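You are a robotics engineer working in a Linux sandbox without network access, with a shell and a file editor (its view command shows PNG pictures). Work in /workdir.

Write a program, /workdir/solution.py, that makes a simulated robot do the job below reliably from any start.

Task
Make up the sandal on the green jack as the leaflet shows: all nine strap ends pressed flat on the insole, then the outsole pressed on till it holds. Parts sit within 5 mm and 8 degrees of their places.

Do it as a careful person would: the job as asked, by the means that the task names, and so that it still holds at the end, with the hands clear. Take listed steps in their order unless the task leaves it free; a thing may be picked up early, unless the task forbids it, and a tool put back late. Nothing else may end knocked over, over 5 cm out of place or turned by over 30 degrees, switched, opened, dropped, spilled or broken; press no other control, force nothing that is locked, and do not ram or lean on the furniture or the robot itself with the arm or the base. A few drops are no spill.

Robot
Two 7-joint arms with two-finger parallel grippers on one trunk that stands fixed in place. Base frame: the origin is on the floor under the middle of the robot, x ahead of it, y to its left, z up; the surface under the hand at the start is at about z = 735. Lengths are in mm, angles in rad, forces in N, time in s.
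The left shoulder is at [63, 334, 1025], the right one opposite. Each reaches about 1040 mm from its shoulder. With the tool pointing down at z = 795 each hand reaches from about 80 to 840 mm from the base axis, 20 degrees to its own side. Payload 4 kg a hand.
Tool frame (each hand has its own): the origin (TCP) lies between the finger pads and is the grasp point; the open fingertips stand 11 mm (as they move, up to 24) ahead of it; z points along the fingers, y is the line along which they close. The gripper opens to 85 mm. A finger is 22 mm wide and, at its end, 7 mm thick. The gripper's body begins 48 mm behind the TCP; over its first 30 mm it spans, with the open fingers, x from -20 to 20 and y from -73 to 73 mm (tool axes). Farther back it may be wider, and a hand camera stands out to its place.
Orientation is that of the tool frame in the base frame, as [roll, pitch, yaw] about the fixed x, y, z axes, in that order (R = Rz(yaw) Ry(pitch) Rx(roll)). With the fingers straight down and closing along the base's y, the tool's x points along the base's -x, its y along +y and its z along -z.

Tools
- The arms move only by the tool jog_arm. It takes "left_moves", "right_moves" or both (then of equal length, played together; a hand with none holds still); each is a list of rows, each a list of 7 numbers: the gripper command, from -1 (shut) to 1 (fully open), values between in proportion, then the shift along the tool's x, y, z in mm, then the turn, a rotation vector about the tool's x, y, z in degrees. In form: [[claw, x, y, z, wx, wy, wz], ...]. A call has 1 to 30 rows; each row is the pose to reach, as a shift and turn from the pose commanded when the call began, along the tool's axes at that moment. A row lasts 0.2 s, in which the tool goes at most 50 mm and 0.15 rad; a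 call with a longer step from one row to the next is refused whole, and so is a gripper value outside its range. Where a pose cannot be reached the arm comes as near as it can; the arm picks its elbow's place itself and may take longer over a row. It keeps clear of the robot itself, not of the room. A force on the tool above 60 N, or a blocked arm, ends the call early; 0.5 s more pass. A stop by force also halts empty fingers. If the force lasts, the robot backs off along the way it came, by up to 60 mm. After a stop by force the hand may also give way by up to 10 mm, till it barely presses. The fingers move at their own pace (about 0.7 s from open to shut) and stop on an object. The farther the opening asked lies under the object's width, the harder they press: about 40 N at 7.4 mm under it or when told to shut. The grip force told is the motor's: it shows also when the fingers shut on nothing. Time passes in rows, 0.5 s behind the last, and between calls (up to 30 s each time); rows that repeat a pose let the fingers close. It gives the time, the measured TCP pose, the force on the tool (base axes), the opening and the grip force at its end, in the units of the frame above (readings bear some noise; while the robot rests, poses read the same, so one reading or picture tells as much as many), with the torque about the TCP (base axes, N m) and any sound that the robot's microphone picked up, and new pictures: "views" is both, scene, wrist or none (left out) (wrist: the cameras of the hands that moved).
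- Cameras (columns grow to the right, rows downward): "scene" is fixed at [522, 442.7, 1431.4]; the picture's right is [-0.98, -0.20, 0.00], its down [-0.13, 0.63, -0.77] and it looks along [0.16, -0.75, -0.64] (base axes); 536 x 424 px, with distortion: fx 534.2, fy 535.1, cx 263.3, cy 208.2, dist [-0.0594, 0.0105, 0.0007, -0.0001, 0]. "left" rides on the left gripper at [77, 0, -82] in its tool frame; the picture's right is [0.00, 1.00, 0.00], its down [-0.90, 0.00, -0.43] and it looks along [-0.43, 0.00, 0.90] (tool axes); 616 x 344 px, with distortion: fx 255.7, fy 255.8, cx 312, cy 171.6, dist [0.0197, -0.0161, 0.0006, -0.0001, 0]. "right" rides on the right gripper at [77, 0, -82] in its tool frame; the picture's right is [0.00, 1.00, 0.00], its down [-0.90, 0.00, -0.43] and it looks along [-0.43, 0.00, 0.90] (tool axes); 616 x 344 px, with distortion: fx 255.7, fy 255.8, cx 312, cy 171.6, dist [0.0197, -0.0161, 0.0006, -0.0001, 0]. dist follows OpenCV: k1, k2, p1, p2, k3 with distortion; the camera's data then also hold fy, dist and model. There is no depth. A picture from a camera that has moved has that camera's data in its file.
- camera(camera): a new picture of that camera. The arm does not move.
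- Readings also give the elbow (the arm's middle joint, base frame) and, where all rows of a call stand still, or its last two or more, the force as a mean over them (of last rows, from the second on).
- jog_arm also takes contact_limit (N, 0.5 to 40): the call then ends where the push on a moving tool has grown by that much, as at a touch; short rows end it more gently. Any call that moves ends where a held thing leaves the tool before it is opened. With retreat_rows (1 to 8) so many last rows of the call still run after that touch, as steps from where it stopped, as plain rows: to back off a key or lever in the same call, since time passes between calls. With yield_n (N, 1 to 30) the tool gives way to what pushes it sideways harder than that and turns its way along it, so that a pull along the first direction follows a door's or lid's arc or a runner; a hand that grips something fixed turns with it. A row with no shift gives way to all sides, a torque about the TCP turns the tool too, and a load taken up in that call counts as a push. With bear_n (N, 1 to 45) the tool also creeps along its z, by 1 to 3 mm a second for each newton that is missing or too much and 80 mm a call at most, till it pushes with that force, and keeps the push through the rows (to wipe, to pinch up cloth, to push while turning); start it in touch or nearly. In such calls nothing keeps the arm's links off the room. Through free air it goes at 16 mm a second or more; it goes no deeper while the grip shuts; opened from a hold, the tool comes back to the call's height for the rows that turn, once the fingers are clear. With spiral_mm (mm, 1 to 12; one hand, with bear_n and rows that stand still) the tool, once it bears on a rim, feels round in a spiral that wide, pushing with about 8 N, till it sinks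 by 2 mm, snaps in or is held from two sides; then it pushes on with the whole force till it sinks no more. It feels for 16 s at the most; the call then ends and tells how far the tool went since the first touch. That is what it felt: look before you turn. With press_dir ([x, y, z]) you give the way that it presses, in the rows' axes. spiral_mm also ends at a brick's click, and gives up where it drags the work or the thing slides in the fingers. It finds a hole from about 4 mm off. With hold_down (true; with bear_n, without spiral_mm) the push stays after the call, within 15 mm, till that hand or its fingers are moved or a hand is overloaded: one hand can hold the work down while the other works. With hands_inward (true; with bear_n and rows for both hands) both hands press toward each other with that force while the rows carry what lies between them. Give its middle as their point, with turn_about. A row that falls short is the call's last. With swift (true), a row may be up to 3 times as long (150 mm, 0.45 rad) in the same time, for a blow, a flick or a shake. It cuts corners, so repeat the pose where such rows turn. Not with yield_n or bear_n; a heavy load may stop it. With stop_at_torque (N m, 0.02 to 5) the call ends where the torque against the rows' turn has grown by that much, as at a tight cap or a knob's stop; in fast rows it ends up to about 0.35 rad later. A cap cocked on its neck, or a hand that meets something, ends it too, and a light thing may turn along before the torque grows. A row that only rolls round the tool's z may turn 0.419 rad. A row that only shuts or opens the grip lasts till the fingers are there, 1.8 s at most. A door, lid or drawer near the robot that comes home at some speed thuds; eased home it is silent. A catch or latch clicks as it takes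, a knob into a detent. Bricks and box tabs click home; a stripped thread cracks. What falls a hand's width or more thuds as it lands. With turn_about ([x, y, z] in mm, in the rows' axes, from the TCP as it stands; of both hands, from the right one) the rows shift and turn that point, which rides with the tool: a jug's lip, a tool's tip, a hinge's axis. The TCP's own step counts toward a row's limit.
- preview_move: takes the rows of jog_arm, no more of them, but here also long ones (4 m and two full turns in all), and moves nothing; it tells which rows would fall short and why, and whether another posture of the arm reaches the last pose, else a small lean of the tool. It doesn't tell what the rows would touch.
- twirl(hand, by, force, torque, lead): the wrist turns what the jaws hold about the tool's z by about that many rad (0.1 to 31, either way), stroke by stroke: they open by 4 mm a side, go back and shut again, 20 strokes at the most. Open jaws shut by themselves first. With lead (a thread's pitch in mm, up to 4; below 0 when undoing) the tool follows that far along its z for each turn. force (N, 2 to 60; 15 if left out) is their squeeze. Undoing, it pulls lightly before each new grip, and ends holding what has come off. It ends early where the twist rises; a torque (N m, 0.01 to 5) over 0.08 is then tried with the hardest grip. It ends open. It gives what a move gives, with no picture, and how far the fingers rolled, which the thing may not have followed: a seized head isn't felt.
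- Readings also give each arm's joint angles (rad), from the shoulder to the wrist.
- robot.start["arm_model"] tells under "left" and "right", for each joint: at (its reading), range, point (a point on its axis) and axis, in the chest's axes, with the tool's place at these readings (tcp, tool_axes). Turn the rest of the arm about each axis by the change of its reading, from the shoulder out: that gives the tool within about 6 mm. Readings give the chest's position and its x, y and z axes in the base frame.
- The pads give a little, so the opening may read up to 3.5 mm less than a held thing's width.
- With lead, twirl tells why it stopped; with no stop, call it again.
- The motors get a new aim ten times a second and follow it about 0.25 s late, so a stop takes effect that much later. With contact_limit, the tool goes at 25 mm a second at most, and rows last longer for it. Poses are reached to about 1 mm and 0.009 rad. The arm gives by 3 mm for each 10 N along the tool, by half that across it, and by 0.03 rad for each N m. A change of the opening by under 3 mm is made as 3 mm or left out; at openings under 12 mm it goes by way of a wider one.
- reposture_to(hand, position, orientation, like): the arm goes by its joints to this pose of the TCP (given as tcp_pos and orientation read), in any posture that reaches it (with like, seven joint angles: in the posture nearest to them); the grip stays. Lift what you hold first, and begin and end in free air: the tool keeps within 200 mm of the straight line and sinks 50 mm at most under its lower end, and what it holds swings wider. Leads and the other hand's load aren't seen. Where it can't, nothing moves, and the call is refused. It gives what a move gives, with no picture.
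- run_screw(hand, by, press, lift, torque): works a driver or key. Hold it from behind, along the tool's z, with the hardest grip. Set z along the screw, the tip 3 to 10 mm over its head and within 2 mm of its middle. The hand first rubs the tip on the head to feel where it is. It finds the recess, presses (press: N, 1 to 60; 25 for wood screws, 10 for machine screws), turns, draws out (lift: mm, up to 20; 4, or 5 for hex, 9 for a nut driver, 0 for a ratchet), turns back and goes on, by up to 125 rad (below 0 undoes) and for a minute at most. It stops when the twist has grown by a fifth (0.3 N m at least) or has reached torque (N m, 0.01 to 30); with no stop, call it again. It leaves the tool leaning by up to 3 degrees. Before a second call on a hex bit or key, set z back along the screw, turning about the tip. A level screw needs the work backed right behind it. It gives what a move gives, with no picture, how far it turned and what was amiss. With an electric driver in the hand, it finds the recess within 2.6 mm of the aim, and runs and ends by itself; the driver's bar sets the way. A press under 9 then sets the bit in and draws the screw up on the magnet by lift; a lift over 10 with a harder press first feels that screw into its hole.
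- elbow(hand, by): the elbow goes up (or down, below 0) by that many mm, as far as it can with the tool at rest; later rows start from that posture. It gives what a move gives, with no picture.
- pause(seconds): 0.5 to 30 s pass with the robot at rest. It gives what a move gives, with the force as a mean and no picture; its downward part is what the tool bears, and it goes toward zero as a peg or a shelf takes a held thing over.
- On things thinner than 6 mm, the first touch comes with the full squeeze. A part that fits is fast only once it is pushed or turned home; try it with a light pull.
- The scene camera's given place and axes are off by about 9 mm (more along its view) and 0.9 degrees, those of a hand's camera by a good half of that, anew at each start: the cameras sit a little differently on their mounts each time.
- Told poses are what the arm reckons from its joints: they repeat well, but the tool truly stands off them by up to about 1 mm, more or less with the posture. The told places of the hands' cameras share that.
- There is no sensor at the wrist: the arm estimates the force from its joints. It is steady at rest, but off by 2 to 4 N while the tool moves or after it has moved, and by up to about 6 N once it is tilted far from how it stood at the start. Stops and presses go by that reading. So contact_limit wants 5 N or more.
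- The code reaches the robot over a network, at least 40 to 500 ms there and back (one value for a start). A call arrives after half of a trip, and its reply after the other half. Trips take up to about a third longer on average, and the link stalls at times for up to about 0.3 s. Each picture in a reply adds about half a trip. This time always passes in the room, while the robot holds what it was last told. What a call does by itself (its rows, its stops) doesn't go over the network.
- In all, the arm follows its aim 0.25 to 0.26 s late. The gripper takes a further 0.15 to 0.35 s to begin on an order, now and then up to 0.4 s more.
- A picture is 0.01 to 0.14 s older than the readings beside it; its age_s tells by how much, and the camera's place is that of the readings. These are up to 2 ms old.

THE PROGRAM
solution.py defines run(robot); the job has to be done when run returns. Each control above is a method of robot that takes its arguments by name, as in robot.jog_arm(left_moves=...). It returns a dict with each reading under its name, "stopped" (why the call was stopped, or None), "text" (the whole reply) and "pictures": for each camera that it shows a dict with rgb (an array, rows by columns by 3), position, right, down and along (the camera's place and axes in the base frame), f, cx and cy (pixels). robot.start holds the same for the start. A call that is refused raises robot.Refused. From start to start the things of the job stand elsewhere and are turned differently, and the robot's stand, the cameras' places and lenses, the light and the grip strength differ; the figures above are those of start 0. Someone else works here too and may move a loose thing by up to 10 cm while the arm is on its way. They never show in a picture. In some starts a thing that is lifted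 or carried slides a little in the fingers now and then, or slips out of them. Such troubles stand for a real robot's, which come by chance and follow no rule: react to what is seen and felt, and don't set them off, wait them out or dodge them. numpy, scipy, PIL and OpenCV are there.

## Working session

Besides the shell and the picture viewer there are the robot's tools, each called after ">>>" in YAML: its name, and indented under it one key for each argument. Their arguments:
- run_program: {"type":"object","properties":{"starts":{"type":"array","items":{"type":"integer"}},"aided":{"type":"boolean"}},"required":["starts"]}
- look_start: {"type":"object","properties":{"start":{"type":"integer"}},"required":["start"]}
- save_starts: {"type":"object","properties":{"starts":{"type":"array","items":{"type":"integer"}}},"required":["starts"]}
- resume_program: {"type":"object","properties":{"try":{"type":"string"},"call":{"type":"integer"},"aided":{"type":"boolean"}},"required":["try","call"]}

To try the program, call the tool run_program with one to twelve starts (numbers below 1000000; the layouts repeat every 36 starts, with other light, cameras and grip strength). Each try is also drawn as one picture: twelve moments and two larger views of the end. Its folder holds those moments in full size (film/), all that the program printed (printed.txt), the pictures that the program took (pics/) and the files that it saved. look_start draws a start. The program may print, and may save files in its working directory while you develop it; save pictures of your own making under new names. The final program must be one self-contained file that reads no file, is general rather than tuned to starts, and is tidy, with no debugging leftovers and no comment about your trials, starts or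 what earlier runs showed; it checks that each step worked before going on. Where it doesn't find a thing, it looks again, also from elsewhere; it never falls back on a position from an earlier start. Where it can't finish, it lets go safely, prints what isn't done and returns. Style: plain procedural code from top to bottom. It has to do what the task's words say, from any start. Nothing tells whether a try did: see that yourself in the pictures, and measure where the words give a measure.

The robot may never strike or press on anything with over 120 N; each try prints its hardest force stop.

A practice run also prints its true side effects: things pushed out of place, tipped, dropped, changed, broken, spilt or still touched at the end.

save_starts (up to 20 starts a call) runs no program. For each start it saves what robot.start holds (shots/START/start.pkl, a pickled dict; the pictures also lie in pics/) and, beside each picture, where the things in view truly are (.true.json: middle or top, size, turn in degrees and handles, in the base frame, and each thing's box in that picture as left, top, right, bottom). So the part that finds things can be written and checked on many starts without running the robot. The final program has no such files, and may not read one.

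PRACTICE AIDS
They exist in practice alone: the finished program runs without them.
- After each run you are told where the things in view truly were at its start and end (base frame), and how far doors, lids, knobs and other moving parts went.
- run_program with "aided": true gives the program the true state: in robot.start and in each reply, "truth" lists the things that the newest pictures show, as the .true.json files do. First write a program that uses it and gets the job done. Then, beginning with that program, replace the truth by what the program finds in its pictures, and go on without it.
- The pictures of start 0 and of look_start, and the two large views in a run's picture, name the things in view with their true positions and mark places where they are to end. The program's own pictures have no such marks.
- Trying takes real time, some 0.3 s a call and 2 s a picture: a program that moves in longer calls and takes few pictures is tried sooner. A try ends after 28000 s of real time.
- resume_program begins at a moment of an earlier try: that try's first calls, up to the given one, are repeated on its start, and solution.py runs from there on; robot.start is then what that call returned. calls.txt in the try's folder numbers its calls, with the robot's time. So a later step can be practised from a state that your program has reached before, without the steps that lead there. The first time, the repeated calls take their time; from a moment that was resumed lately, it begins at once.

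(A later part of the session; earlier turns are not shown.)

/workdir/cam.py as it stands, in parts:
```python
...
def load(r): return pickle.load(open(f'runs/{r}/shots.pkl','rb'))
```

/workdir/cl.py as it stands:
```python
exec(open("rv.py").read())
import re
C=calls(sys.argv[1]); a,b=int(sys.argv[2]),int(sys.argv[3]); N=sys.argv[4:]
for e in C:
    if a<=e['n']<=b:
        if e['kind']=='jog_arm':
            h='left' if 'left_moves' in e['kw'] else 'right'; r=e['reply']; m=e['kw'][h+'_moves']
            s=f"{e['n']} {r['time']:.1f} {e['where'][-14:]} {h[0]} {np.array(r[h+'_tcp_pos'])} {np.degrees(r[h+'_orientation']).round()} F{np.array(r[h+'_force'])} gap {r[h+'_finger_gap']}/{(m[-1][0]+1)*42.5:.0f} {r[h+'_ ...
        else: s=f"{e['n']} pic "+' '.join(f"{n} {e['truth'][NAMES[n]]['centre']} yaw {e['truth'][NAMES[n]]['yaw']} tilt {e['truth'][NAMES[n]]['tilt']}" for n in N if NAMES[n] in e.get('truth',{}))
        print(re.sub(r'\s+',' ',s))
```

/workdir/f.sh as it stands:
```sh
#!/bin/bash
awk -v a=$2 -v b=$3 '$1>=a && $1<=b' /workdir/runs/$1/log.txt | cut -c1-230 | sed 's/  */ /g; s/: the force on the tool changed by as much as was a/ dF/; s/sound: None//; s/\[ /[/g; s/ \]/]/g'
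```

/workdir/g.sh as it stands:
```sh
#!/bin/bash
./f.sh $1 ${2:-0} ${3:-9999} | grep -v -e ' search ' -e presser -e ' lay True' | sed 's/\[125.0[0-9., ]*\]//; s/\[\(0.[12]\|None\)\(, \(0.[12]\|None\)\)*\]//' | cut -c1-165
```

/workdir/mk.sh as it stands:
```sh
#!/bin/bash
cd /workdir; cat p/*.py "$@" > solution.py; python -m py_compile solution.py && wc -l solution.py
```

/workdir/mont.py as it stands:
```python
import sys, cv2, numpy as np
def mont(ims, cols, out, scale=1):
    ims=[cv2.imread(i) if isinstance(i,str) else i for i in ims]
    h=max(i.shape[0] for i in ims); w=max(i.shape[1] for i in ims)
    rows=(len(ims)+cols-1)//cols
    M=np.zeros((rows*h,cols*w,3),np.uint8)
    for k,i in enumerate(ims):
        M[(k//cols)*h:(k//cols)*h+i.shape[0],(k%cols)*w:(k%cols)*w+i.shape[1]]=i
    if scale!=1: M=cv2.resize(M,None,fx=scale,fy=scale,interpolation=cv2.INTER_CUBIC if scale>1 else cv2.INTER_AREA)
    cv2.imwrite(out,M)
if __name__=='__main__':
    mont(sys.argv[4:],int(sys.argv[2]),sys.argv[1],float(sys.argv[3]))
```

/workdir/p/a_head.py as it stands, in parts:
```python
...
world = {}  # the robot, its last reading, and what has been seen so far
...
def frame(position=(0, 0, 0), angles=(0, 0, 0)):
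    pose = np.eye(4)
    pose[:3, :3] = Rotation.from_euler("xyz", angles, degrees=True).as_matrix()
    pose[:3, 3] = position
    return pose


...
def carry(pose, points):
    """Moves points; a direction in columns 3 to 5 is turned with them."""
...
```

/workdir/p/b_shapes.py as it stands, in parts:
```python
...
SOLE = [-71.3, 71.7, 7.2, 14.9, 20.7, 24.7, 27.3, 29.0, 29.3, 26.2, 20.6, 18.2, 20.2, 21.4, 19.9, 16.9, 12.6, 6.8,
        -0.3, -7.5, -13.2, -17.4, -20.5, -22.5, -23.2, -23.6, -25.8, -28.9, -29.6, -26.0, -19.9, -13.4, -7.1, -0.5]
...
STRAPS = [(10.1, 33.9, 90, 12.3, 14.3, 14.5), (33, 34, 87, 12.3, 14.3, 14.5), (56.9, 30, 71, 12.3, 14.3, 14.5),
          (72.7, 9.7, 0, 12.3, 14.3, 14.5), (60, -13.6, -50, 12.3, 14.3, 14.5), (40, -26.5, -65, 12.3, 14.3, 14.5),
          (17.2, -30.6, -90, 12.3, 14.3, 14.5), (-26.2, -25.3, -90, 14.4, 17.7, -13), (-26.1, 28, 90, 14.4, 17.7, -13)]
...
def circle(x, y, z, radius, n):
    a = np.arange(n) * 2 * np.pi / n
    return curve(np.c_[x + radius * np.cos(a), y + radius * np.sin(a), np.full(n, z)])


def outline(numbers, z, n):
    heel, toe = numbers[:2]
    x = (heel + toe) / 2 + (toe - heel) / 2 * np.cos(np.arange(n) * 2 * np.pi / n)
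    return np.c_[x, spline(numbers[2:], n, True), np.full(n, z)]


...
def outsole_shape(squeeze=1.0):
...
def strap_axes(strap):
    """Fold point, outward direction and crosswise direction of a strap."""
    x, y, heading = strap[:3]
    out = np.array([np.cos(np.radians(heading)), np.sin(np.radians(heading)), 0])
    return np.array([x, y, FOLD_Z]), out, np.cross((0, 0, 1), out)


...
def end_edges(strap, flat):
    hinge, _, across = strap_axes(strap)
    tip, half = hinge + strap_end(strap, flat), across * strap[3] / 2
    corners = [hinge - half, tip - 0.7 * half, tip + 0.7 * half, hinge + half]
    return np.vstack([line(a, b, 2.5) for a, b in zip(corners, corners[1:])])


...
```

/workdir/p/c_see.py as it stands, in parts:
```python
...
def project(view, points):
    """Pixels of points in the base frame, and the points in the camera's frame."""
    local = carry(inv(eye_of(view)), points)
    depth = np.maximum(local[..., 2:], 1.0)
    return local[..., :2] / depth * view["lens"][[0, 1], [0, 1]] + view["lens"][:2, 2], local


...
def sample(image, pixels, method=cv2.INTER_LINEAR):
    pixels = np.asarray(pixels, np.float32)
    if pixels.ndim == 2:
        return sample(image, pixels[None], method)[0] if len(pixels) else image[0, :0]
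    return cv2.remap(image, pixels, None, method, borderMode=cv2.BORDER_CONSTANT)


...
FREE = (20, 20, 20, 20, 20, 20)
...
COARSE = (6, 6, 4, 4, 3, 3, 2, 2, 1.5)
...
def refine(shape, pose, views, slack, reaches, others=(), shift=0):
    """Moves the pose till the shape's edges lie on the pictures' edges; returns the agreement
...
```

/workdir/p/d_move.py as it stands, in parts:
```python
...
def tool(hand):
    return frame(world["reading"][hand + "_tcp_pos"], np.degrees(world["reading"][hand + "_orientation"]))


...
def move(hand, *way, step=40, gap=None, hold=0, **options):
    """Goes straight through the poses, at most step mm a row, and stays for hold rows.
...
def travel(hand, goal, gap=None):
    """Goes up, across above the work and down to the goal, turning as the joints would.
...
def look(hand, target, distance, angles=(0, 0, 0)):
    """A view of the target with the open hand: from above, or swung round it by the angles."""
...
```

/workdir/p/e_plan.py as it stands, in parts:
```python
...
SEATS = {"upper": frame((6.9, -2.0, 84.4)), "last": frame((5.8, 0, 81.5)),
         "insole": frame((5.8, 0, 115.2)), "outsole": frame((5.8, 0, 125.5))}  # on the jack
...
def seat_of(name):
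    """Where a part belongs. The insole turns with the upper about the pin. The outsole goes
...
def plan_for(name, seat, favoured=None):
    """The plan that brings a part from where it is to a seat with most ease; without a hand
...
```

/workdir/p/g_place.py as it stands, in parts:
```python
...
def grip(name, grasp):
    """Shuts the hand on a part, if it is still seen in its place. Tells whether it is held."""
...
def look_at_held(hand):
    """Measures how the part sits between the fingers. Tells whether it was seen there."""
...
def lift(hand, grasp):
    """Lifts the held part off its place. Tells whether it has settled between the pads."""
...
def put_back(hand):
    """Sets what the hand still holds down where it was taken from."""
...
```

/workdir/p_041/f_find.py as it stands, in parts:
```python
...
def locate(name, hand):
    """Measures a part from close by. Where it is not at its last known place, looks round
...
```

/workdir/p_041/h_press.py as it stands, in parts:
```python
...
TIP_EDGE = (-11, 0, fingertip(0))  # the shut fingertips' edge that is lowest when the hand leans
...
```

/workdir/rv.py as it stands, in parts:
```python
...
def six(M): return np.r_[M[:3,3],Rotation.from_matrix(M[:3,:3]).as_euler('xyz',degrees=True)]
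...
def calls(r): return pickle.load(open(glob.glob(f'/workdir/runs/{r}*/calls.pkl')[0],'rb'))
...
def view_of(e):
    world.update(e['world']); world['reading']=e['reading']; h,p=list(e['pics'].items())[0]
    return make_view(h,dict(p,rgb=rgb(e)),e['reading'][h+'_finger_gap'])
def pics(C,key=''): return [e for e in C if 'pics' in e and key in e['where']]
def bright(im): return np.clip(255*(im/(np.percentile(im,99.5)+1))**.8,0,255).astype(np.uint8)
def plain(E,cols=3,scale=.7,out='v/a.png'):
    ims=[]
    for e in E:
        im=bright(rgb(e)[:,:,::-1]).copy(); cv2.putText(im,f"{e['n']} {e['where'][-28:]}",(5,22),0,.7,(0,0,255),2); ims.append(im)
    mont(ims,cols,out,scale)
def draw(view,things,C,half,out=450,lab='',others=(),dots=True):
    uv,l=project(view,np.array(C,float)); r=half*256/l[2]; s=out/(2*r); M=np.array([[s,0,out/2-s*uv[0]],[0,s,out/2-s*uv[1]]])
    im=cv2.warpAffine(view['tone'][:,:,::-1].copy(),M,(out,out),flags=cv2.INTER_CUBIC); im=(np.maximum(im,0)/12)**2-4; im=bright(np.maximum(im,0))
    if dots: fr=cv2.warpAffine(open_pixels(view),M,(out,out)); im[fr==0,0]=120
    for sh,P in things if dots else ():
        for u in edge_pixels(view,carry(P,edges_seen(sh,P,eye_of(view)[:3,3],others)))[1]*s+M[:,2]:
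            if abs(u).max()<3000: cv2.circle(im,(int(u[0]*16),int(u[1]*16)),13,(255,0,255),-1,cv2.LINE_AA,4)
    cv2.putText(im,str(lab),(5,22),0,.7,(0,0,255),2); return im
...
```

```bash
cd /workdir && export OMP_NUM_THREADS=1 OPENBLAS_NUM_THREADS=1 && cat t_press.py; python t_press.py 42; ./g.sh 042_start2034 228 470
```

```text
exec(open("rv.py").read())
import re
SH={'left':np.array([63,334,0]),'right':np.array([63,-334,0])}
for d in sorted(glob.glob('runs/0[2-9]*_start*/calls.pkl')):
    r=d.split('/')[1]
    if int(r[:3])<int(sys.argv[1]): continue
    C=pickle.load(open(d,'rb')); L=open(f'runs/{r}/log.txt').read().split('\n'); H=[(int(l.split()[0]),l.split()[3]) for l in L if 'HOLDS' in l]
    for i,e in enumerate(C):
        if e['where'].endswith('press_outsole') and 'bear_n' in e['kw']:
            h='left' if 'left_moves' in e['kw'] else 'right'
            def TP(x): return frame(x['reply'][h+'_tcp_pos'],np.degrees(x['reply'][h+'_orientation']))
            a,b=carry(TP(C[i-1]),TIP_EDGE),carry(TP(e),TIP_EDGE); u=unit((a-SH[h])*(1,1,0)); M=np.array([u,np.cross((0,0,1),u),(0,0,1)])
            TA={}; [TA.update(x['truth']) for x in [x for x in C[i:] if 'pics' in x][:3]]
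            TB={}; [TB.update(x['truth']) for x in [x for x in C[:i] if 'pics' in x][-3:]]
            def P(T,n): return np.array(T[NAMES[n]]['centre']) if NAMES[n] in T else np.full(3,np.nan)
            def Y(T): return T[NAMES['outsole']]['yaw']-T[NAMES['insole']]['yaw'] if NAMES['insole'] in T else np.nan
            ok=[x[1] for x in H if x[0]>e['n']][:1]
            s=f"{r.replace('_start','/')} {h[0]} {ok and ok[0][0]} R{norm((a-SH[h])[:2]):.0f} tip{M@(b-a)} F{(M@e['reply'][h+'_force'])[:2]} o-i{M@(P(TB,'outsole')-P(TB,'insole'))} {Y(TB):.0f} do{(M@(P(TA,'outsole')-P(TB,'outsole')))[:2]} di{(M@(P(TA,'insole')-P(TB,'insole')))[:2]} {e['reply'].get('sound') or ''}"
            print(re.sub(r'\s+',' ',s))
042/2031 r F R581 tip[ 0. -0. -1.1] F[-2.6 1. ] o-i[nan nan nan] nan do[nan nan] di[nan nan] 
042/2031 r T R582 tip[ 0.7 0.7 -2.1] F[-1.4 -1.5] o-i[nan nan nan] nan do[nan nan] di[nan nan] 
042/2032 r T R608 tip[-0.4 0.4 -2.1] F[-0.4 1.3] o-i[nan nan nan] nan do[nan nan] di[nan nan] 
042/2033 r T R611 tip[ 0.1 0.3 -1.6] F[ 1.8 -0.4] o-i[nan nan nan] nan do[nan nan] di[nan nan] 
042/2034 r F R552 tip[ 0.3 -0.4 -0.8] F[-0.5 4.5] o-i[nan nan nan] nan do[nan nan] di[nan nan] 
042/2035 r T R578 tip[ 0.3 -0.1 -2. ] F[0.4 0.7] o-i[nan nan nan] nan do[nan nan] di[nan nan] 
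042/2036 r F R565 tip[ 0.1 -0.3 -1. ] F[-0.9 0.4] o-i[nan nan nan] nan do[nan nan] di[nan nan] 
042/2036 r F R567 tip[-0.8 0.3 -2.1] F[-1.7 -0.6] o-i[nan nan nan] nan do[nan nan] di[nan nan] 
042/2036 r F R567 tip[ 0.1 -0. -2. ] F[-1.4 0.2] o-i[nan nan nan] nan do[nan nan] di[nan nan] 
042/2036 r F R566 tip[-0.9 -0.7 -1.5] F[-1.4 -0. ] o-i[nan nan nan] nan do[nan nan] di[nan nan] 
042/2036 r T R566 tip[ 0.6 -0. -1.9] F[-0.5 0.2] o-i[nan nan nan] nan do[nan nan] di[nan nan] 
042/2037 r T R579 tip[ 0.2 -0.2 -1.9] F[-2.5 0.5] o-i[nan nan nan] nan do[nan nan] di[nan nan] 
042/2038 r T R556 tip[ 0.4 -0.4 -2. ] F[ 0.1 -1.9] o-i[nan nan nan] nan do[nan nan] di[nan nan] 
042/2039 r T R615 tip[ 0.7 0.3 -1.9] F[0.3 0.3] o-i[nan nan nan] nan do[nan nan] di[nan nan] 
042/2041 r T R551 tip[-0. -0.6 -2.3] F[0.1 3.3] o-i[nan nan nan] nan do[nan nan] di[nan nan] 
042/2042 r T R614 tip[ 0.6 0. -1. ] F[ 0.2 -0.4] o-i[nan nan nan] nan do[nan nan] di[nan nan] 
233 460s measure insole 0.71 rel [3.7 2.6 115. 1.2 -0.1 0.7] 
239 470s measure outsole 0.92 rel [136.9 128.6 7. -1.6 -0. -80.3] 
244 482s grip outsole left True score 0.82 gap 43.9 12.7 roll -0 pitch -20 yaw -0 flip 0 cost -1.8
248 486s held True 0.69 gap 43.7 rel [121.2 133. 188.4 -0.2 -1. -79.7] 
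250 491s held True 0.65 gap 43.7 rel [3.7 1.7 186.9 -0.1 0.9 0.4] 
252 494s held True 0.64 gap 43.7 rel [4.3 0.6 160.8 -0. -0.3 0.8] 
255 497s held True 0.71 gap 57.6 rel [4.3 0.8 134.1 0.1 0.7 0.2] 
265 512s measure outsole 0.87 rel [2.3 0.7 124.1 0.6 -0.2 0.7] 
265 512s PLACED outsole 
271 527s bond/press_outsole right stop: row 7 (right hand) dF  F [0.1, 2.7, 1.8] at [592.6, -162.8, 892.9] gap 0.0
272 529s bond/press_outsole right stop:  F [-1.9, 4.1, 46.2] at [592.1, -163.5, 892.3] gap 0.0
280 553s measure outsole 0.87 rel [2.6 0.7 124.1 0.6 -0.2 0.6] 
287 565s grip outsole left True score 0.78 gap 58.8 41.7 roll -0 pitch -20 yaw -0 flip 0 cost -1.8
295 580s HOLDS False 
295 580s stopover left (array([384. , -169. , 746.1, 0. , 0. , 0.]), 'roll -0 pitch -20 yaw -0 flip 0 cost 5.2')
301 593s measure outsole 0.87 rel [3.2 0.2 124.4 0.7 -0.5 0.2] 
308 604s grip outsole left True score 0.76 gap 58.8 41.5 roll -0 pitch -20 yaw -0 flip 0 cost 5.2
312 609s held True 0.70 gap 58.8 rel [3.7 -0.3 188.7 0.9 0.4 0.] 
314 612s held True 0.65 gap 58.8 rel [-213.5 -6.3 187.8 0.1 1. 0.8] 
315 612s bond/bring/lay left stop: row 5 (left hand): the held thing left the tool; the commanded pose i  F [-0.4, -0.8, 0.0] at [358.7, -169.1, 842.9] gap 40.3
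316 617s held False 0.65 gap 40.3 rel [-214. -7.6 46.8 0. 0.1 0.9] 
316 617s lay False
319 622s PUT BACK
327 639s FOLDED 
333 649s measure insole 0.37 rel [3.5 2.9 115.6 -3. -1.2 0.1] 
333 649s measure insole 0.29 rel [4. 3.5 117.2 -3. -3.9 1.] 
365 708s measure insole 0.25 rel [4.4 5.5 111.5 16. 7.5 0.8] 
365 708s measure insole 0.25 rel [4.9 4.8 117.9 0.5 7.2 -2.7] 
397 764s measure insole 0.25 rel [3.9 4.6 119. -0. -0.6 0.9] 
397 764s measure insole 0.34 rel [4.6 4. 116.6 -0.2 -5.2 1.9] 
429 823s measure insole 0.34 rel [2.9 0.1 103.5 1.6 0.9 0.6] 
429 823s measure insole 0.34 rel [5.6 3.1 115.2 -2.2 1.4 -0.7] 
462 887s measure insole 0.24 rel [6.3 4.6 112. 10.3 3.4 2.3] 
462 887s measure insole 0.35 rel [5.4 2.9 115.8 -5.1 -0. -0.6] 
```

```bash
cd /workdir && export OMP_NUM_THREADS=1 OPENBLAS_NUM_THREADS=1 && ./g.sh 042_start2034 140 228 | grep -v held; python - <<'E'
exec(open("rv.py").read())
C=calls('042_start2034')
ims=[]
for e in pics(C):
    if e['n'] in (226,233,265,280,333,331):
        v=view_of(e); P=world['poses']['jack']@SEATS['insole']
        ims.append(draw(v,[],P[:3,3],95,400,f"{e['n']} {v['hand']}",dots=False))
print([e['n'] for e in pics(C) if 215<e['n']<340])
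mont(ims,3,'v/a.png',1)
E
```

```text
145 304s place/bring/lay right stop: row 7 (right hand) dF  F [-0.3, 1.9, 3.1] at [558.7, -162.5, 866.4] gap 43.7
153 320s measure insole 0.85 rel [5.9 0.8 115.3 0.3 0.2 -0.3] 
153 320s PLACED insole 
220 434s FOLDED 
226 444s measure insole 0.69 rel [3.9 1.5 115.6 -0. 0.1 0.7] 
226 444s PLACED insole 
[216, 218, 220, 222, 224, 226, 229, 231, 233, 235, 237, 239, 241, 248, 250, 252, 255, 261, 263, 265, 276, 278, 280, 282, 289, 291, 297, 299, 301, 303, 312, 314, 323, 325, 327, 329, 331, 333, 335, 337, 339]
```

View /workdir/v/a.png

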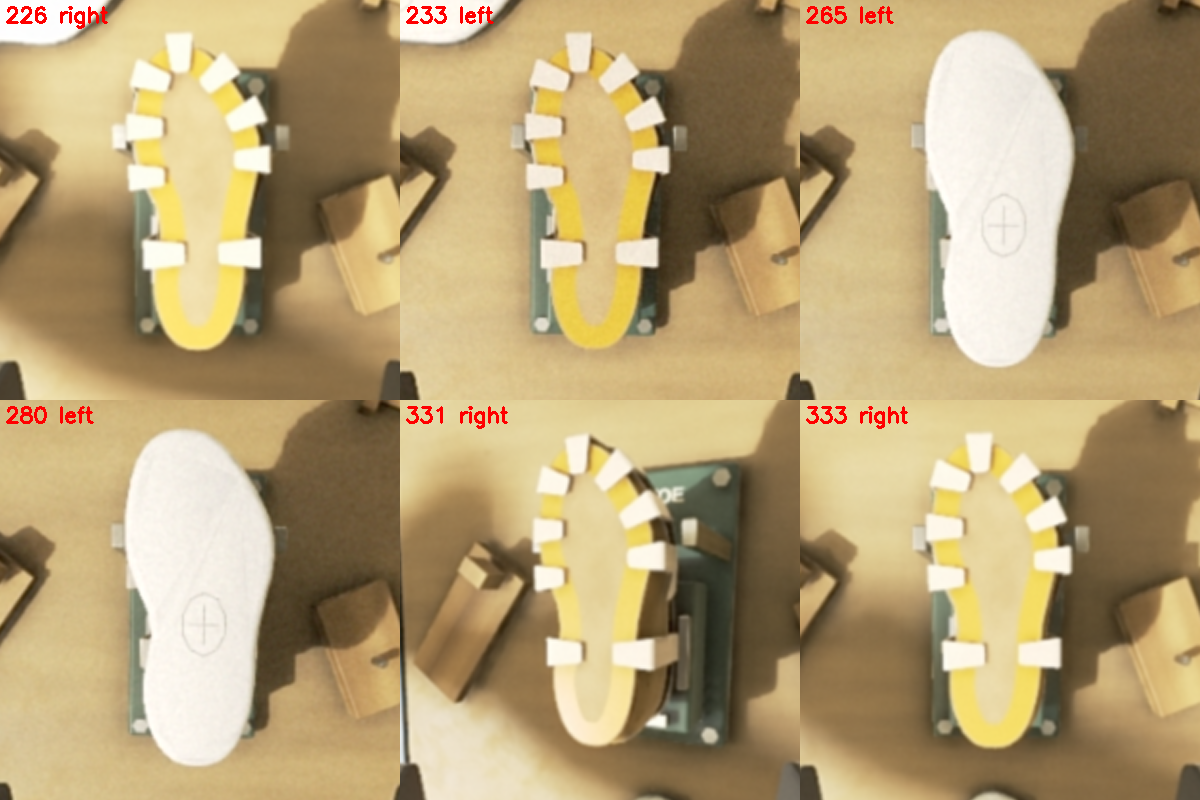

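```bash
cd /workdir && export OMP_NUM_THREADS=1 OPENBLAS_NUM_THREADS=1 && cat > t_press2.py <<'E'
exec(open("rv.py").read())
import re
for d in sorted(glob.glob('runs/0[2-9]*_start*/calls.pkl')):
    r=d.split('/')[1]
    if int(r[:3])<int(sys.argv[1]): continue
    C=pickle.load(open(d,'rb')); L=open(f'runs/{r}/log.txt').read().split('\n'); H=[(int(l.split()[0]),l.split()[3]) for l in L if 'HOLDS' in l]
    for i,e in enumerate(C):
        if e['where'].endswith('press_outsole') and 'bear_n' in e['kw']:
            h='left' if 'left_moves' in e['kw'] else 'right'
            def TP(x): return frame(x['reply'][h+'_tcp_pos'],np.degrees(x['reply'][h+'_orientation']))
            a,b=carry(TP(C[i-1]),TIP_EDGE),carry(TP(e),TIP_EDGE)
            nx=[x for x in C[i:] if 'pics' in x]
            if not nx: continue
            world.update(nx[0]['world']); P=world['poses']
            ok=[x[1] for x in H if x[0]>e['n']][:1]
            st=carry(inv(P['outsole'])@P['upper'],[strap_axes(s)[0] for s in STRAPS[7:]]).mean(0)
            f=lambda M: six(M)[[0,1,5]]
            s=f"{r.replace('_start','/')} {ok and ok[0][0]} dz{(b-a)[2]:.1f} F0 {C[i-1]['reply'][h+'_force'][2]} F{e['reply'][h+'_force'][2]:.0f} oi{f(inv(P['insole'])@P['outsole'])} is{f(inv(seat_of('insole'))@P['insole'])} st{st[:2]} o{six(inv(P['jack'])@P['outsole'])[2:5]-(124,0,0)}"
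            print(re.sub(r'\[ ','[',re.sub(r'\s+',' ',s)))
E
python t_press2.py 34
```

```text
034/24 F dz-0.8 F0 1.1 F47 oi[0.2 -1. 0.2] is[-0.1 2.2 -1.8] st[-26. -1.7] o[2.4 1.4 1. ]
034/24 T dz-1.8 F0 -1.6 F46 oi[-0.5 0.3 0.3] is[-0.7 0.3 0.6] st[-23.5 -0.1] o[2.7 0.2 0.1]
034/25 T dz-1.9 F0 0.0 F46 oi[-1. -1.3 -0.1] is[0.2 1.3 -0.2] st[-24.5 -1.1] o[2.5 0.5 -0.1]
034/26 F dz-1.0 F0 0.1 F48 oi[-0.7 -0.9 -0.5] is[-1.8 -0.4 0.3] st[-22.7 0.8] o[3. -0.7 0.5]
034/26 T dz-1.8 F0 1.1 F47 oi[-2.9 -1.5 0.4] is[-1.5 0.6 -1. ] st[-20.6 1. ] o[2.8 0.1 0.1]
034/29 F dz-0.6 F0 1.5 F47 oi[-0.1 0.8 -0.5] is[-2. -1. 0.7] st[-23.4 -0.6] o[2.5 -0. -0. ]
034/29 T dz-1.9 F0 2.8 F47 oi[-1.2 0.4 0.1] is[-1.1 1. 0.9] st[-23.4 -0.7] o[3.1 -1.5 0.6]
034/30 T dz-1.9 F0 -0.1 F48 oi[-1.4 1.1 -0.1] is[-0.9 0.1 -0.4] st[-23.9 -1.8] o[2.3 -0.2 -0.3]
034/35 T dz-1.6 F0 1.3 F46 oi[-0.4 -1. -0.3] is[-0.4 0.3 0.1] st[-23.5 -0.2] o[3.2 -0.5 -0.2]
038/101 T dz-1.8 F0 1.3 F48 oi[-0.7 -0.6 0.1] is[-0.8 0.2 -0.1] st[-23.9 0.1] o[2.5 -0.2 0.1]
038/104 T dz-1.2 F0 1.7 F4 oi[0.6 -0.3 -0. ] is[-2.1 -0.1 -0.1] st[-24.3 -0.2] o[2.1 0.5 -0.1]
038/106 T dz-1.9 F0 2.4 F46 oi[-1.2 0.3 0.3] is[-0.5 0.3 -0.3] st[-23.3 -0.9] o[2.2 0.2 -0.1]
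038/108 T dz-1.9 F0 1.3 F48 oi[-1. 0.2 -0.4] is[0. 0.8 -0.1] st[-25.2 -1.8] o[2.7 0.9 -0.1]
038/109 T dz-2.0 F0 -0.5 F47 oi[-0.6 0. -0.2] is[-0. -0.1 0.1] st[-25.1 -0.3] o[2.1 0.4 -0.1]
038/110 T dz-1.0 F0 0.3 F2 oi[-0.7 -0.5 0. ] is[-0.2 0.2 0.3] st[-24.5 0.2] o[1.5 -0. -0.1]
038/111 T dz-2.2 F0 1.1 F48 oi[-0.7 1.2 -0.1] is[-2.2 -0.8 0.2] st[-23. -0.6] o[2.3 0.1 0. ]
038/112 T dz-1.0 F0 0.0 F3 oi[-1.1 1.1 -0.1] is[0.2 0.4 0.2] st[-25. -0.3] o[3.4 0.9 -0.2]
039/1013 T dz-1.9 F0 0.1 F47 oi[-2. -0.9 -0. ] is[-0.2 -0.6 0.2] st[-23.1 0.8] o[2.2 -0.5 -0.3]
039/1014 T dz-1.7 F0 1.4 F47 oi[-0.5 -1.1 0.2] is[-0.3 -0.5 -0.3] st[-24.7 1. ] o[2.9 -0.1 -0.3]
039/1015 T dz-2.3 F0 0.7 F47 oi[-1. -1.2 2.2] is[-0.7 -0.1 -0.2] st[-24. 0.6] o[1.8 0.1 -0.1]
039/1016 T dz-2.1 F0 1.1 F48 oi[-1.4 0.5 0.3] is[0.4 -0.5 0.3] st[-24.9 0. ] o[3.1 -0.6 -0.4]
039/1017 T dz-2.0 F0 1.5 F47 oi[-0.5 -0.5 -0.2] is[0.3 -0.1 -0.1] st[-25.4 -0.9] o[2.7 0.7 -0.1]
039/1018 T dz-2.0 F0 1.7 F47 oi[-0.4 0.6 -0.2] is[-2.2 -0.2 0.3] st[-23.4 0.1] o[3.3 0.4 -0. ]
039/1019 T dz-2.3 F0 1.4 F47 oi[-0.7 -0.5 -0.1] is[1.5 0.1 -0.3] st[-25.6 -0.2] o[3. -0.2 -0.2]
039/1020 T dz-1.6 F0 -1.7 F48 oi[-0.1 -0.7 -0.3] is[-1.1 -0.3 -0.1] st[-25.5 -0.4] o[3.2 0.1 -0.3]
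039/1022 T dz-1.9 F0 2.0 F46 oi[-1.5 -2.2 0.2] is[-0.6 1.3 -0.1] st[-24.1 0.3] o[2.4 -0.4 -0.4]
042/2031 F dz-1.1 F0 1.9 F47 oi[-1.2 -2.2 0.3] is[-0.1 0.3 -0.1] st[-24.5 1.1] o[2.3 -1.3 1.1]
042/2031 T dz-2.1 F0 1.1 F48 oi[-0.7 -2. 0.1] is[-0.1 1. -0.4] st[-25.4 0.2] o[2.2 0.2 -0. ]
042/2032 T dz-2.1 F0 1.8 F47 oi[-0.1 1.1 -0.1] is[0.2 -0.6 -0.1] st[-25.8 -0.5] o[2.5 -0.1 -0.1]
042/2033 T dz-1.6 F0 2.2 F46 oi[-1. -1.8 -0.1] is[-0.8 0.5 0.3] st[-24.6 0.5] o[2.7 0.2 -0.2]
042/2034 F dz-0.8 F0 1.8 F46 oi[-1.4 -1.6 0.1] is[-2.1 1.7 -1.1] st[-21.9 -0.9] o[0.1 0.6 -0.2]
042/2035 T dz-2.0 F0 3.2 F47 oi[-1.2 -0.6 -0.1] is[0.5 0.7 0.4] st[-24.9 -0.4] o[3. -0.6 -0.1]
042/2036 F dz-1.0 F0 3.1 F47 oi[-0.8 -0.7 -0.4] is[-1.7 -0.4 -1.4] st[-22.8 -1. ] o[2.8 0.4 0.4]
042/2036 F dz-2.1 F0 1.4 F48 oi[-0.6 -2.9 -0.1] is[-0.1 1.2 -1.3] st[-24.5 -0.2] o[2.3 -0. -0.2]
042/2036 F dz-2.0 F0 1.6 F47 oi[-0.2 -2.3 0. ] is[-0.3 0.4 -1. ] st[-24.8 0.3] o[2.3 0. -0.2]
042/2036 F dz-1.5 F0 4.0 F47 oi[-0.7 -2.8 0.4] is[-0.2 0.7 -1.1] st[-24.7 0.4] o[2.2 -0.2 -0.2]
042/2036 T dz-1.9 F0 3.7 F46 oi[-1.1 -1.5 -0.1] is[-0.1 -0.3 -1. ] st[-24.8 0.1] o[2. -0.2 -0.2]
042/2037 T dz-1.9 F0 1.9 F48 oi[-0.9 0.2 -0.2] is[0. -0.8 -0.5] st[-24.3 -0.3] o[2.3 -0.1 -0. ]
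042/2038 T dz-2.0 F0 0.2 F47 oi[-1.3 0.7 0.1] is[-2.1 -1.1 -0.4] st[-22. -0.4] o[2.8 -0.5 0.1]
042/2039 T dz-1.9 F0 2.8 F47 oi[-0.5 0.1 0.1] is[-2.3 -1.3 0. ] st[-23.3 0.1] o[2.5 -0.7 -0.6]
042/2041 T dz-2.3 F0 2.5 F47 oi[0.5 -2.6 -0.1] is[-1.6 -0.8 -2. ] st[-24.4 0.4] o[1.8 -0.5 -0. ]
042/2042 T dz-1.0 F0 -0.8 F2 oi[-0.7 -0.5 -0.1] is[-0.2 0.5 -0.1] st[-25. -0.2] o[2.1 -0.4 -0.1]
```

```bash
cd /workdir && cat resume.py && cat > x.py <<'E'


def _run(robot):
    resume(robot)
    hand='left'
    locate('outsole',hand)
    plan=plan_for('outsole',world['poses']['outsole'],hand); hand=plan['hand']
    grip('outsole',plan); lift(hand,plan)
    move(hand,gap=56,hold=4)
    goal=frame((520,20,1050),(-75,0,0))
    travel(hand,goal@inv(world['held'][hand][1])); look_at_held(hand)
    world['poses']['outsole']=tool(hand)@world['held'][hand][1]
    for a,d in (((75,0,0),190),((85,0,0),170),((55,0,0),190),((35,0,0),190),((80,0,-30),190)):
        look('right',goal[:3,3],d,a)
    put_back(hand)
E
python resume.py 042_start2034 233 > res.py; tail -c 600 res.py
```

```text
import sys,pickle,glob,base64,zlib
r,n=sys.argv[1],int(sys.argv[2])
C=pickle.load(open(glob.glob(f'runs/{r}*/calls.pkl')[0],'rb'))
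e=[e for e in C if 'pics' in e and e['n']<=n][-1]; W=e['world']
W['arm']=pickle.load(open('shots/0/start.pkl','rb'))['arm_model']
for c in C:
    if c['n']<=n:
        for h in('left','right'):
            if h+'_moves' in c['kw']: W['grip'][h]=c['kw'][h+'_moves'][-1][0]
print(f'''
import base64
def begin(robot):
    world.update(pickle.loads(base64.b64decode({base64.b64encode(pickle.dumps(W))!r})))
    world.update(robot=robot, reading=robot.start, chest=np.array([0,0,1024.8])); LOG['n']={n}
    world["shapes"] = dict(jack=jack_shape(), upper=upper_shape(), last=last_shape(), insole=insole_shape(), outsole=outsole_shape())
    world.update(grasps={{name: list(grasps(name)) for name in ORDER}}, failed={{name: [] for name in ORDER}})
    world["reading"]=robot.pause(seconds=.5)
''')
wAAAAAAAAZWVokl2UKImJiYmJiYllaJRdlChHQH5eZmZmZmZHwHx8zMzMzM1HQDyzMzMzMzNlaJZdlChdlChHv/AAAAAAAABHvzo24uscQy1Hvzo24uscQy1lXZQoR786NuLrHEMtRz/wAAAAAAAAR78zqSowVTJhZV2UKEc/Ojbi6xxDLUe/M6kqMFUyYUe/8AAAAAAAAGVldXV1Lg==')))
    world.update(robot=robot, reading=robot.start, chest=np.array([0,0,1024.8])); LOG['n']=233
    world["shapes"] = dict(jack=jack_shape(), upper=upper_shape(), last=last_shape(), insole=insole_shape(), outsole=outsole_shape())
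    world.update(grasps={name: list(grasps(name)) for name in ORDER}, failed={name: [] for name in ORDER})
    world["reading"]=robot.pause(seconds=.5)
```

```bash
cd /workdir && sed -i 's/    resume(robot)/    begin(robot)/; s/gap=56/gap=52/' x.py && ./mk.sh hook.py res.py x.py
```

```text
1577 solution.py
```

>>> resume_program:
  try: "042_start2034"
  call: 233
  aided: true

```text
start 2034: the program crashed; ended at 515 s after 27 calls; force stops 0; side effects: none; picture: runs/043_start2034/film.png
truly, at the start (base frame, mm): moulded upper middle [546.0, 17.0, 781.0], turned 129.0 degrees; drilled last middle [595.0, -274.0, 786.0], turned 23.0 degrees; cemented insole middle [737.0, -319.0, 749.0], turned -107.0 degrees; filled outsole middle [738.0, -38.0, 742.0], turned -81.0 degrees; fourth strap end middle [490.0, 71.0, 822.0], turned to 125.0 degrees (shut 0.0, open 125.0); third strap end middle [483.0, 41.0, 822.0], turned to 125.0 degrees (shut 0.0, open 125.0); fifth strap end middle [520.0, 76.0, 822.0], turned to 125.0 degrees (shut 0.0, open 125.0); second strap end middle [496.0, 19.0, 822.0], turned to 125.0 degrees (shut 0.0, open 125.0); sixth strap end middle [543.0, 69.0, 822.0], turned to 125.0 degrees (shut 0.0, open 125.0); first strap end middle [510.0, 1.0, 822.0], turned to 125.0 degrees (shut 0.0, open 125.0); seventh strap end middle [562.0, 53.0, 822.0], turned to 125.0 degrees (shut 0.0, open 125.0); ninth strap end middle [537.0, -24.0, 823.0], turned to 125.0 degrees (shut 0.0, open 125.0); eighth strap end middle [587.0, 16.0, 823.0], turned to 125.0 degrees (shut 0.0, open 125.0); peg block middle [574.0, -284.0, 753.0], turned 23.0 degrees; left footbed middle [567.0, -463.0, 750.0], turned -1.0 degrees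; rib rest middle [567.0, -463.0, 741.0], turned -1.0 degrees
truly, at the end (base frame, mm): moulded upper middle [606.0, -165.0, 819.0], turned 1.0 degrees; drilled last middle [604.0, -162.0, 816.0], turned 1.0 degrees; cemented insole middle [603.0, -162.0, 850.0], turned 0.0 degrees; filled outsole middle [808.0, -5.0, 752.0], turned -93.0 degrees; ninth strap end middle [579.0, -146.0, 854.0], turned to 0.2 degrees (shut 0.0, open 125.0); first strap end middle [616.0, -138.0, 854.0], turned to 0.2 degrees (shut 0.0, open 125.0); second strap end middle [638.0, -138.0, 854.0], turned to 0.2 degrees (shut 0.0, open 125.0); eighth strap end middle [580.0, -183.0, 854.0], turned to 0.2 degrees (shut 0.0, open 125.0); third strap end middle [660.0, -141.0, 854.0], turned to 0.2 degrees (shut 0.0, open 125.0); toe rest middle [585.0, 6.0, 753.0], turned -36.0 degrees; seventh strap end middle [624.0, -188.0, 854.0], turned to 0.2 degrees (shut 0.0, open 125.0); fourth strap end middle [671.0, -154.0, 854.0], turned to 0.2 degrees (shut 0.0, open 125.0); sixth strap end middle [643.0, -184.0, 854.0], turned to 0.2 degrees (shut 0.0, open 125.0); fifth strap end middle [661.0, -172.0, 854.0], turned to 0.2 degrees (shut 0.0, open 125.0); polishing cloth middle [564.0, 276.0, 755.0], its own corners [[543.0, 394.0, 738.0], [562.0, 293.0, 736.0], [654.0, 168.0, 736.0], [518.0, 316.0, 748.0]], 20% lying open
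truly, parts that move: fourth strap end turns from 0 (shut) to 125 (open) degrees: 125 at the start, -0.5 to 125 on the way, 0.2 at the end; third strap end turns from 0 (shut) to 125 (open) degrees: 125 at the start, -0.4 to 125 on the way, 0.2 at the end; fifth strap end turns from 0 (shut) to 125 (open) degrees: 125 at the start, -0.6 to 125 on the way, 0.2 at the end; second strap end turns from 0 (shut) to 125 (open) degrees: 125 at the start, -0.7 to 125 on the way, 0.2 at the end; sixth strap end turns from 0 (shut) to 125 (open) degrees: 125 at the start, -0.7 to 125 on the way, 0.2 at the end; first strap end turns from 0 (shut) to 125 (open) degrees: 125 at the start, -0.9 to 125 on the way, 0.2 at the end; seventh strap end turns from 0 (shut) to 125 (open) degrees: 125 at the start, -0.6 to 125 on the way, 0.2 at the end; ninth strap end turns from 0 (shut) to 125 (open) degrees: 125 at the start, -0.2 to 125 on the way, 0.2 at the end
Traceback (most recent call last):
  File "solution.py", line 1550, in run
    try: _run(Spy(robot))
         ~~~~^^^^^^^^^^^^
  File "solution.py", line 1576, in _run
    look('right',goal[:3,3],d,a)
    ~~~~^^^^^^^^^^^^^^^^^^^^^^^^
  File "solution.py", line 795, in look
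    raise RuntimeError(f"the {hand} arm was stopped on its way to look")
RuntimeError: the right arm was stopped on its way to look
```

```bash
cd /workdir && export OMP_NUM_THREADS=1 OPENBLAS_NUM_THREADS=1 && python cl.py 043 244 262 outsole; python - <<'E'
exec(open("rv.py").read())
C=calls('043'); plain(pics(C)[-4:],2,.8)
E
```

```text
244 480.6 grip l [733.3 -14.6 759.3] [-180. -19. -81.] F[-0.5 -0.6 -0.6] gap 74.4/74 0.0N n7 
245 483.2 grip l [734.7 -14.2 762.4] [-180. -20. -82.] F[0.5 0.6 1.9] gap 43.9/40 12.2N n6 
246 484.7 lift l [734.2 -14.9 790.5] [-180. -20. -82.] F[ 0. 0.1 -1.7] gap 43.7/40 11.3N n4 
247 486.5 t/hover/travel l [718.5 -9.7 942.8] [-180. -20. -82.] F[ 0.7 -1.6 -1.3] gap 43.7/40 12.3N n4 
248 488.1 t/hover/travel l [719.5 -8.2 943. ] [-180. -20. -82.] F[-0.3 -1.4 -1.4] gap 43.7/40 12.0N n4 
249 pic outsole [724.0, -33.0, 923.0] yaw -82.0 tilt 0
250 490.7 l [719.5 -8.3 943.2] [-180. -20. -82.] F[-0.4 -1.5 -0.6] gap 52.1/52 0.1N n5 
251 495.7 travel l [ 495. 38.7 1056.3] [105. -4. 19.] F[-3.1 -3.5 0. ] gap 51.6/52 0.0N n21 
252 499.4 look/travel r [ 472.4 -67.1 1071.7] [-104. -5. -17.] F[-2.5 2.6 1.3] gap 85.2/85 0.1N n15 
253 pic outsole [808.0, -5.0, 752.0] yaw -93.0 tilt 25
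254 501.8 look/travel r [ 471.9 -49.3 1054.9] [-95. -1. -17.] F[-3.9 3.9 0. ] gap 85.2/85 0.0N n6 
255 pic outsole [808.0, -5.0, 752.0] yaw -93.0 tilt 25
256 504.7 look/travel r [ 472. -53.7 1100.6] [-124. -10. -14.] F[-3.1 3.9 0.5] gap 85.2/85 0.0N n9 
257 pic outsole [808.0, -5.0, 752.0] yaw -93.0 tilt 25
258 507.3 look/travel r [ 471.5 -32.1 1122.7] [-144. -14. -10.] F[-2.9 1.7 0. ] gap 85.2/85 0.1N n7 
259 pic outsole [808.0, -5.0, 752.0] yaw -93.0 tilt 25
260 515.2 look/travel r [ 452. -24.2 1095.4] [-58. -16. -48.] F[-3.6 2.1 1.3] gap 85.2/85 0.0N n30 row 28 (right hand): the arm was blocked 
```

View /workdir/v/a.png

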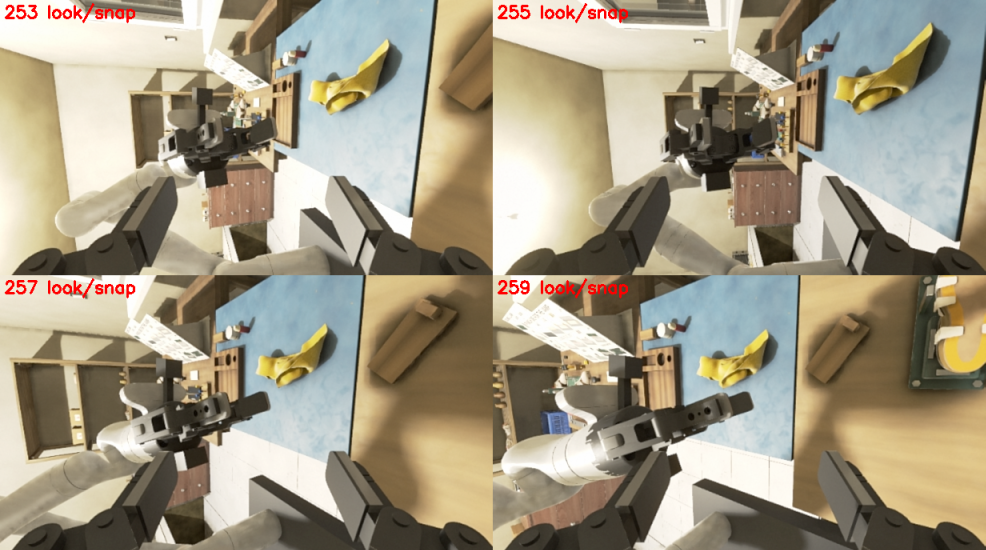

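```bash
cd /workdir && sed -i '/gap=52/d; s/,((35,0,0),190),((80,0,-30),190))/,((95,0,0),190),((40,0,0),210))/; s/    put_back(hand)/    park("right")/' x.py && ./mk.sh hook.py res.py x.py
```

```text
1576 solution.py
```

>>> resume_program:
  try: "042_start2034"
  call: 233
  aided: true

```text
start 2034: the program ran to its end; ended at 516 s after 29 calls; force stops 0; side effects: jack outsole is still touched; picture: runs/044_start2034/film.png
truly, at the start (base frame, mm): moulded upper middle [546.0, 17.0, 781.0], turned 129.0 degrees; drilled last middle [595.0, -274.0, 786.0], turned 23.0 degrees; cemented insole middle [737.0, -319.0, 749.0], turned -107.0 degrees; filled outsole middle [738.0, -38.0, 742.0], turned -81.0 degrees; fourth strap end middle [490.0, 71.0, 822.0], turned to 125.0 degrees (shut 0.0, open 125.0); third strap end middle [483.0, 41.0, 822.0], turned to 125.0 degrees (shut 0.0, open 125.0); fifth strap end middle [520.0, 76.0, 822.0], turned to 125.0 degrees (shut 0.0, open 125.0); second strap end middle [496.0, 19.0, 822.0], turned to 125.0 degrees (shut 0.0, open 125.0); sixth strap end middle [543.0, 69.0, 822.0], turned to 125.0 degrees (shut 0.0, open 125.0); first strap end middle [510.0, 1.0, 822.0], turned to 125.0 degrees (shut 0.0, open 125.0); seventh strap end middle [562.0, 53.0, 822.0], turned to 125.0 degrees (shut 0.0, open 125.0); ninth strap end middle [537.0, -24.0, 823.0], turned to 125.0 degrees (shut 0.0, open 125.0); eighth strap end middle [587.0, 16.0, 823.0], turned to 125.0 degrees (shut 0.0, open 125.0); peg block middle [574.0, -284.0, 753.0], turned 23.0 degrees; left footbed middle [567.0, -463.0, 750.0], turned -1.0 degrees; rib rest middle [567.0, -463.0, 741.0], turned -1.0 degrees
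truly, at the end (base frame, mm): moulded upper middle [606.0, -165.0, 819.0], turned 1.0 degrees; drilled last middle [604.0, -162.0, 816.0], turned 1.0 degrees; cemented insole middle [603.0, -162.0, 850.0], turned 0.0 degrees; filled outsole middle [521.0, 22.0, 1049.0], turned -1.0 degrees; ninth strap end middle [579.0, -146.0, 854.0], turned to 0.2 degrees (shut 0.0, open 125.0); first strap end middle [616.0, -138.0, 854.0], turned to 0.2 degrees (shut 0.0, open 125.0); second strap end middle [638.0, -138.0, 854.0], turned to 0.2 degrees (shut 0.0, open 125.0); eighth strap end middle [580.0, -183.0, 854.0], turned to 0.2 degrees (shut 0.0, open 125.0); third strap end middle [660.0, -141.0, 854.0], turned to 0.2 degrees (shut 0.0, open 125.0); toe rest middle [585.0, 6.0, 753.0], turned -36.0 degrees; seventh strap end middle [624.0, -188.0, 854.0], turned to 0.2 degrees (shut 0.0, open 125.0); fourth strap end middle [671.0, -154.0, 854.0], turned to 0.2 degrees (shut 0.0, open 125.0); sixth strap end middle [643.0, -184.0, 854.0], turned to 0.2 degrees (shut 0.0, open 125.0); fifth strap end middle [661.0, -172.0, 854.0], turned to 0.2 degrees (shut 0.0, open 125.0); left footbed middle [567.0, -463.0, 750.0], turned -1.0 degrees; left tread sole middle [566.0, -563.0, 742.0], turned -1.0 degrees
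truly, parts that move: fourth strap end turns from 0 (shut) to 125 (open) degrees: 125 at the start, 0.2 to 125 on the way, 0.2 at the end; third strap end turns from 0 (shut) to 125 (open) degrees: 125 at the start, 0.2 to 125 on the way, 0.2 at the end; fifth strap end turns from 0 (shut) to 125 (open) degrees: 125 at the start, 0.2 to 125 on the way, 0.2 at the end; second strap end turns from 0 (shut) to 125 (open) degrees: 125 at the start, 0.2 to 125 on the way, 0.2 at the end; sixth strap end turns from 0 (shut) to 125 (open) degrees: 125 at the start, 0.2 to 125 on the way, 0.2 at the end; first strap end turns from 0 (shut) to 125 (open) degrees: 125 at the start, 0.2 to 125 on the way, 0.2 at the end; seventh strap end turns from 0 (shut) to 125 (open) degrees: 125 at the start, 0.2 to 125 on the way, 0.2 at the end; ninth strap end turns from 0 (shut) to 125 (open) degrees: 125 at the start, 0.2 to 125 on the way, 0.2 at the end
```

```bash
cd /workdir && export OMP_NUM_THREADS=1 OPENBLAS_NUM_THREADS=1 && python - <<'E'
exec(open("rv.py").read())
C=calls('044'); ims=[]
for e in pics(C)[-5:]:
    v=view_of(e); P=world['poses']['outsole']; ims.append(draw(v,[],P[:3,3],85,400,f"{e['n']} {v['hand']}",dots=False))
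mont(ims,3,'v/a.png',1)
E
```

```text
(no output)
```

View /workdir/v/a.png

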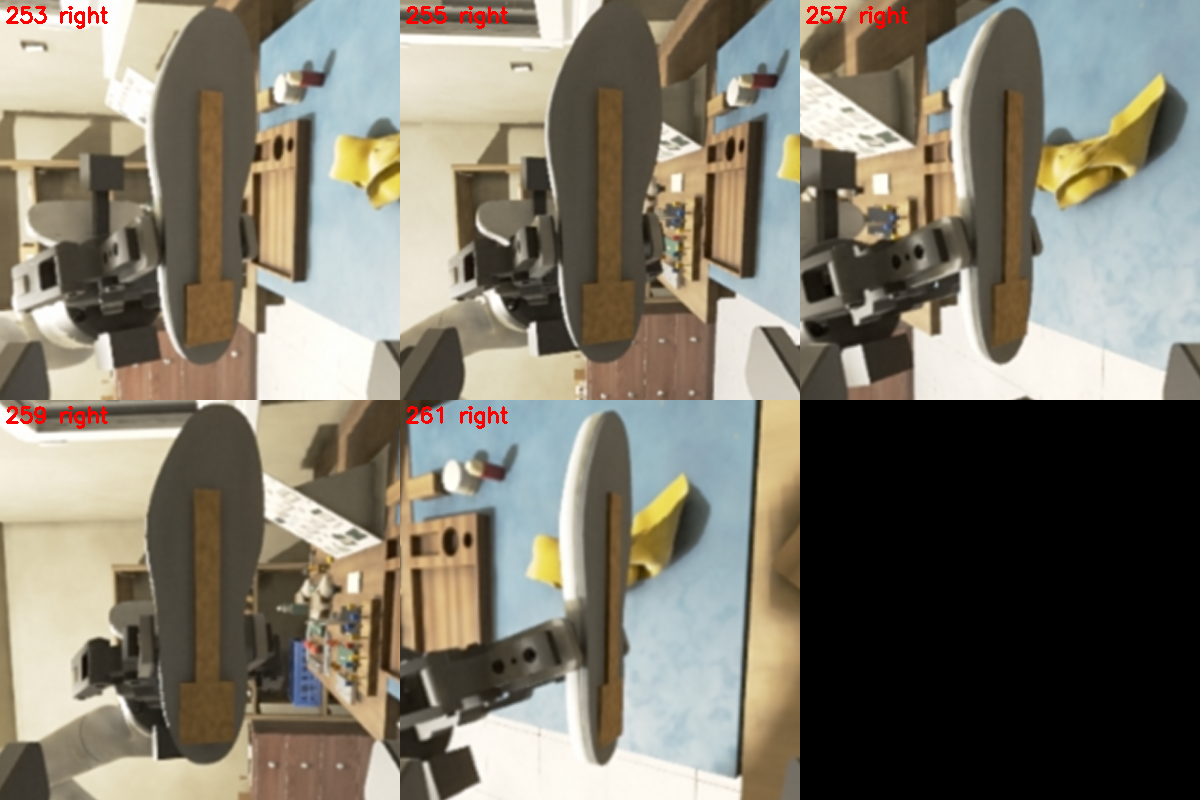

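```bash
cd /workdir && export OMP_NUM_THREADS=1 OPENBLAS_NUM_THREADS=1 && cat > t_fill.py <<'E'
exec(open("rv.py").read())
S=6
def rect(v,P,z):
    xs=np.arange(-80,80,1/S); ys=np.arange(40,-40,-1/S); X,Y=np.meshgrid(xs,ys)
    im=sample(v['tone'][:,:,::-1].copy(),project(v,carry(P,np.dstack([X,Y,np.full(X.shape,z)])))[0],cv2.INTER_CUBIC)
    im=bright(np.maximum((im/12)**2-4,0)).copy()
    for x in range(-70,80,10):
        for y in range(-30,40,10): cv2.circle(im,((x+80)*S,(40-y)*S),2 if x*y==0 else 1,(0,0,255),-1)
    return im
def poly(im,pts,c): cv2.polylines(im,[np.c_[(pts[:,0]+80)*S,(40-pts[:,1])*S].round().astype(np.int32)],True,c,1,cv2.LINE_AA)
if __name__=='__main__':
    C=calls('044'); E=pics(C)[-5:]; V=[view_of(e) for e in E]; P=world['poses']['outsole']
    for sq in (.7,.75,.8,.85,.9,1):
        s,Q=refine(outsole_shape(sq),P,V,FREE,COARSE); print(sq,round(s,2),six(inv(P)@Q))
    s,Q,sq=max((*refine(outsole_shape(sq),P,V,FREE,COARSE),sq) for sq in (.7,.75,.8,.85,.9,1))
    a=rect(V[3],Q@np.diag([1,sq,1,1]),-8); poly(a,outline(SOLE,0,100),(255,0,255))
    C=calls('042_start2034'); e=[e for e in pics(C) if e['n']==233][0]; v=view_of(e); e=[e for e in pics(C) if e['n']==235][0]; world.update(e['world'])
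    P=world['poses']['insole']; b=rect(v,P,3); poly(b,outline(SOLE,0,100),(255,0,255))
    for st in STRAPS: poly(b,carry(inv(P)@world['poses']['upper'],end_edges(st,True)),(255,0,0))
    cv2.imwrite('v/a.png',np.vstack([a,b]))
E
python t_fill.py
```

```text
0.7 0.59 [ 2.3  1.7 -1.5 -8.9 -0.2  0.5]
0.75 0.63 [ 2.1  1.8 -1.1 -4.6 -0.2  0.7]
0.8 0.59 [ 1.9  2.7  0.4  1.  -0.2  0.6]
0.85 0.48 [ 1.7  2.4  0.2  3.8  0.4 -0.3]
0.9 0.41 [ 0.9  0.2 -1.1  5.8  0.1  0.4]
1 0.37 [ 0.7  0.5 -0.5  7.8  0.4 -0.3]
```

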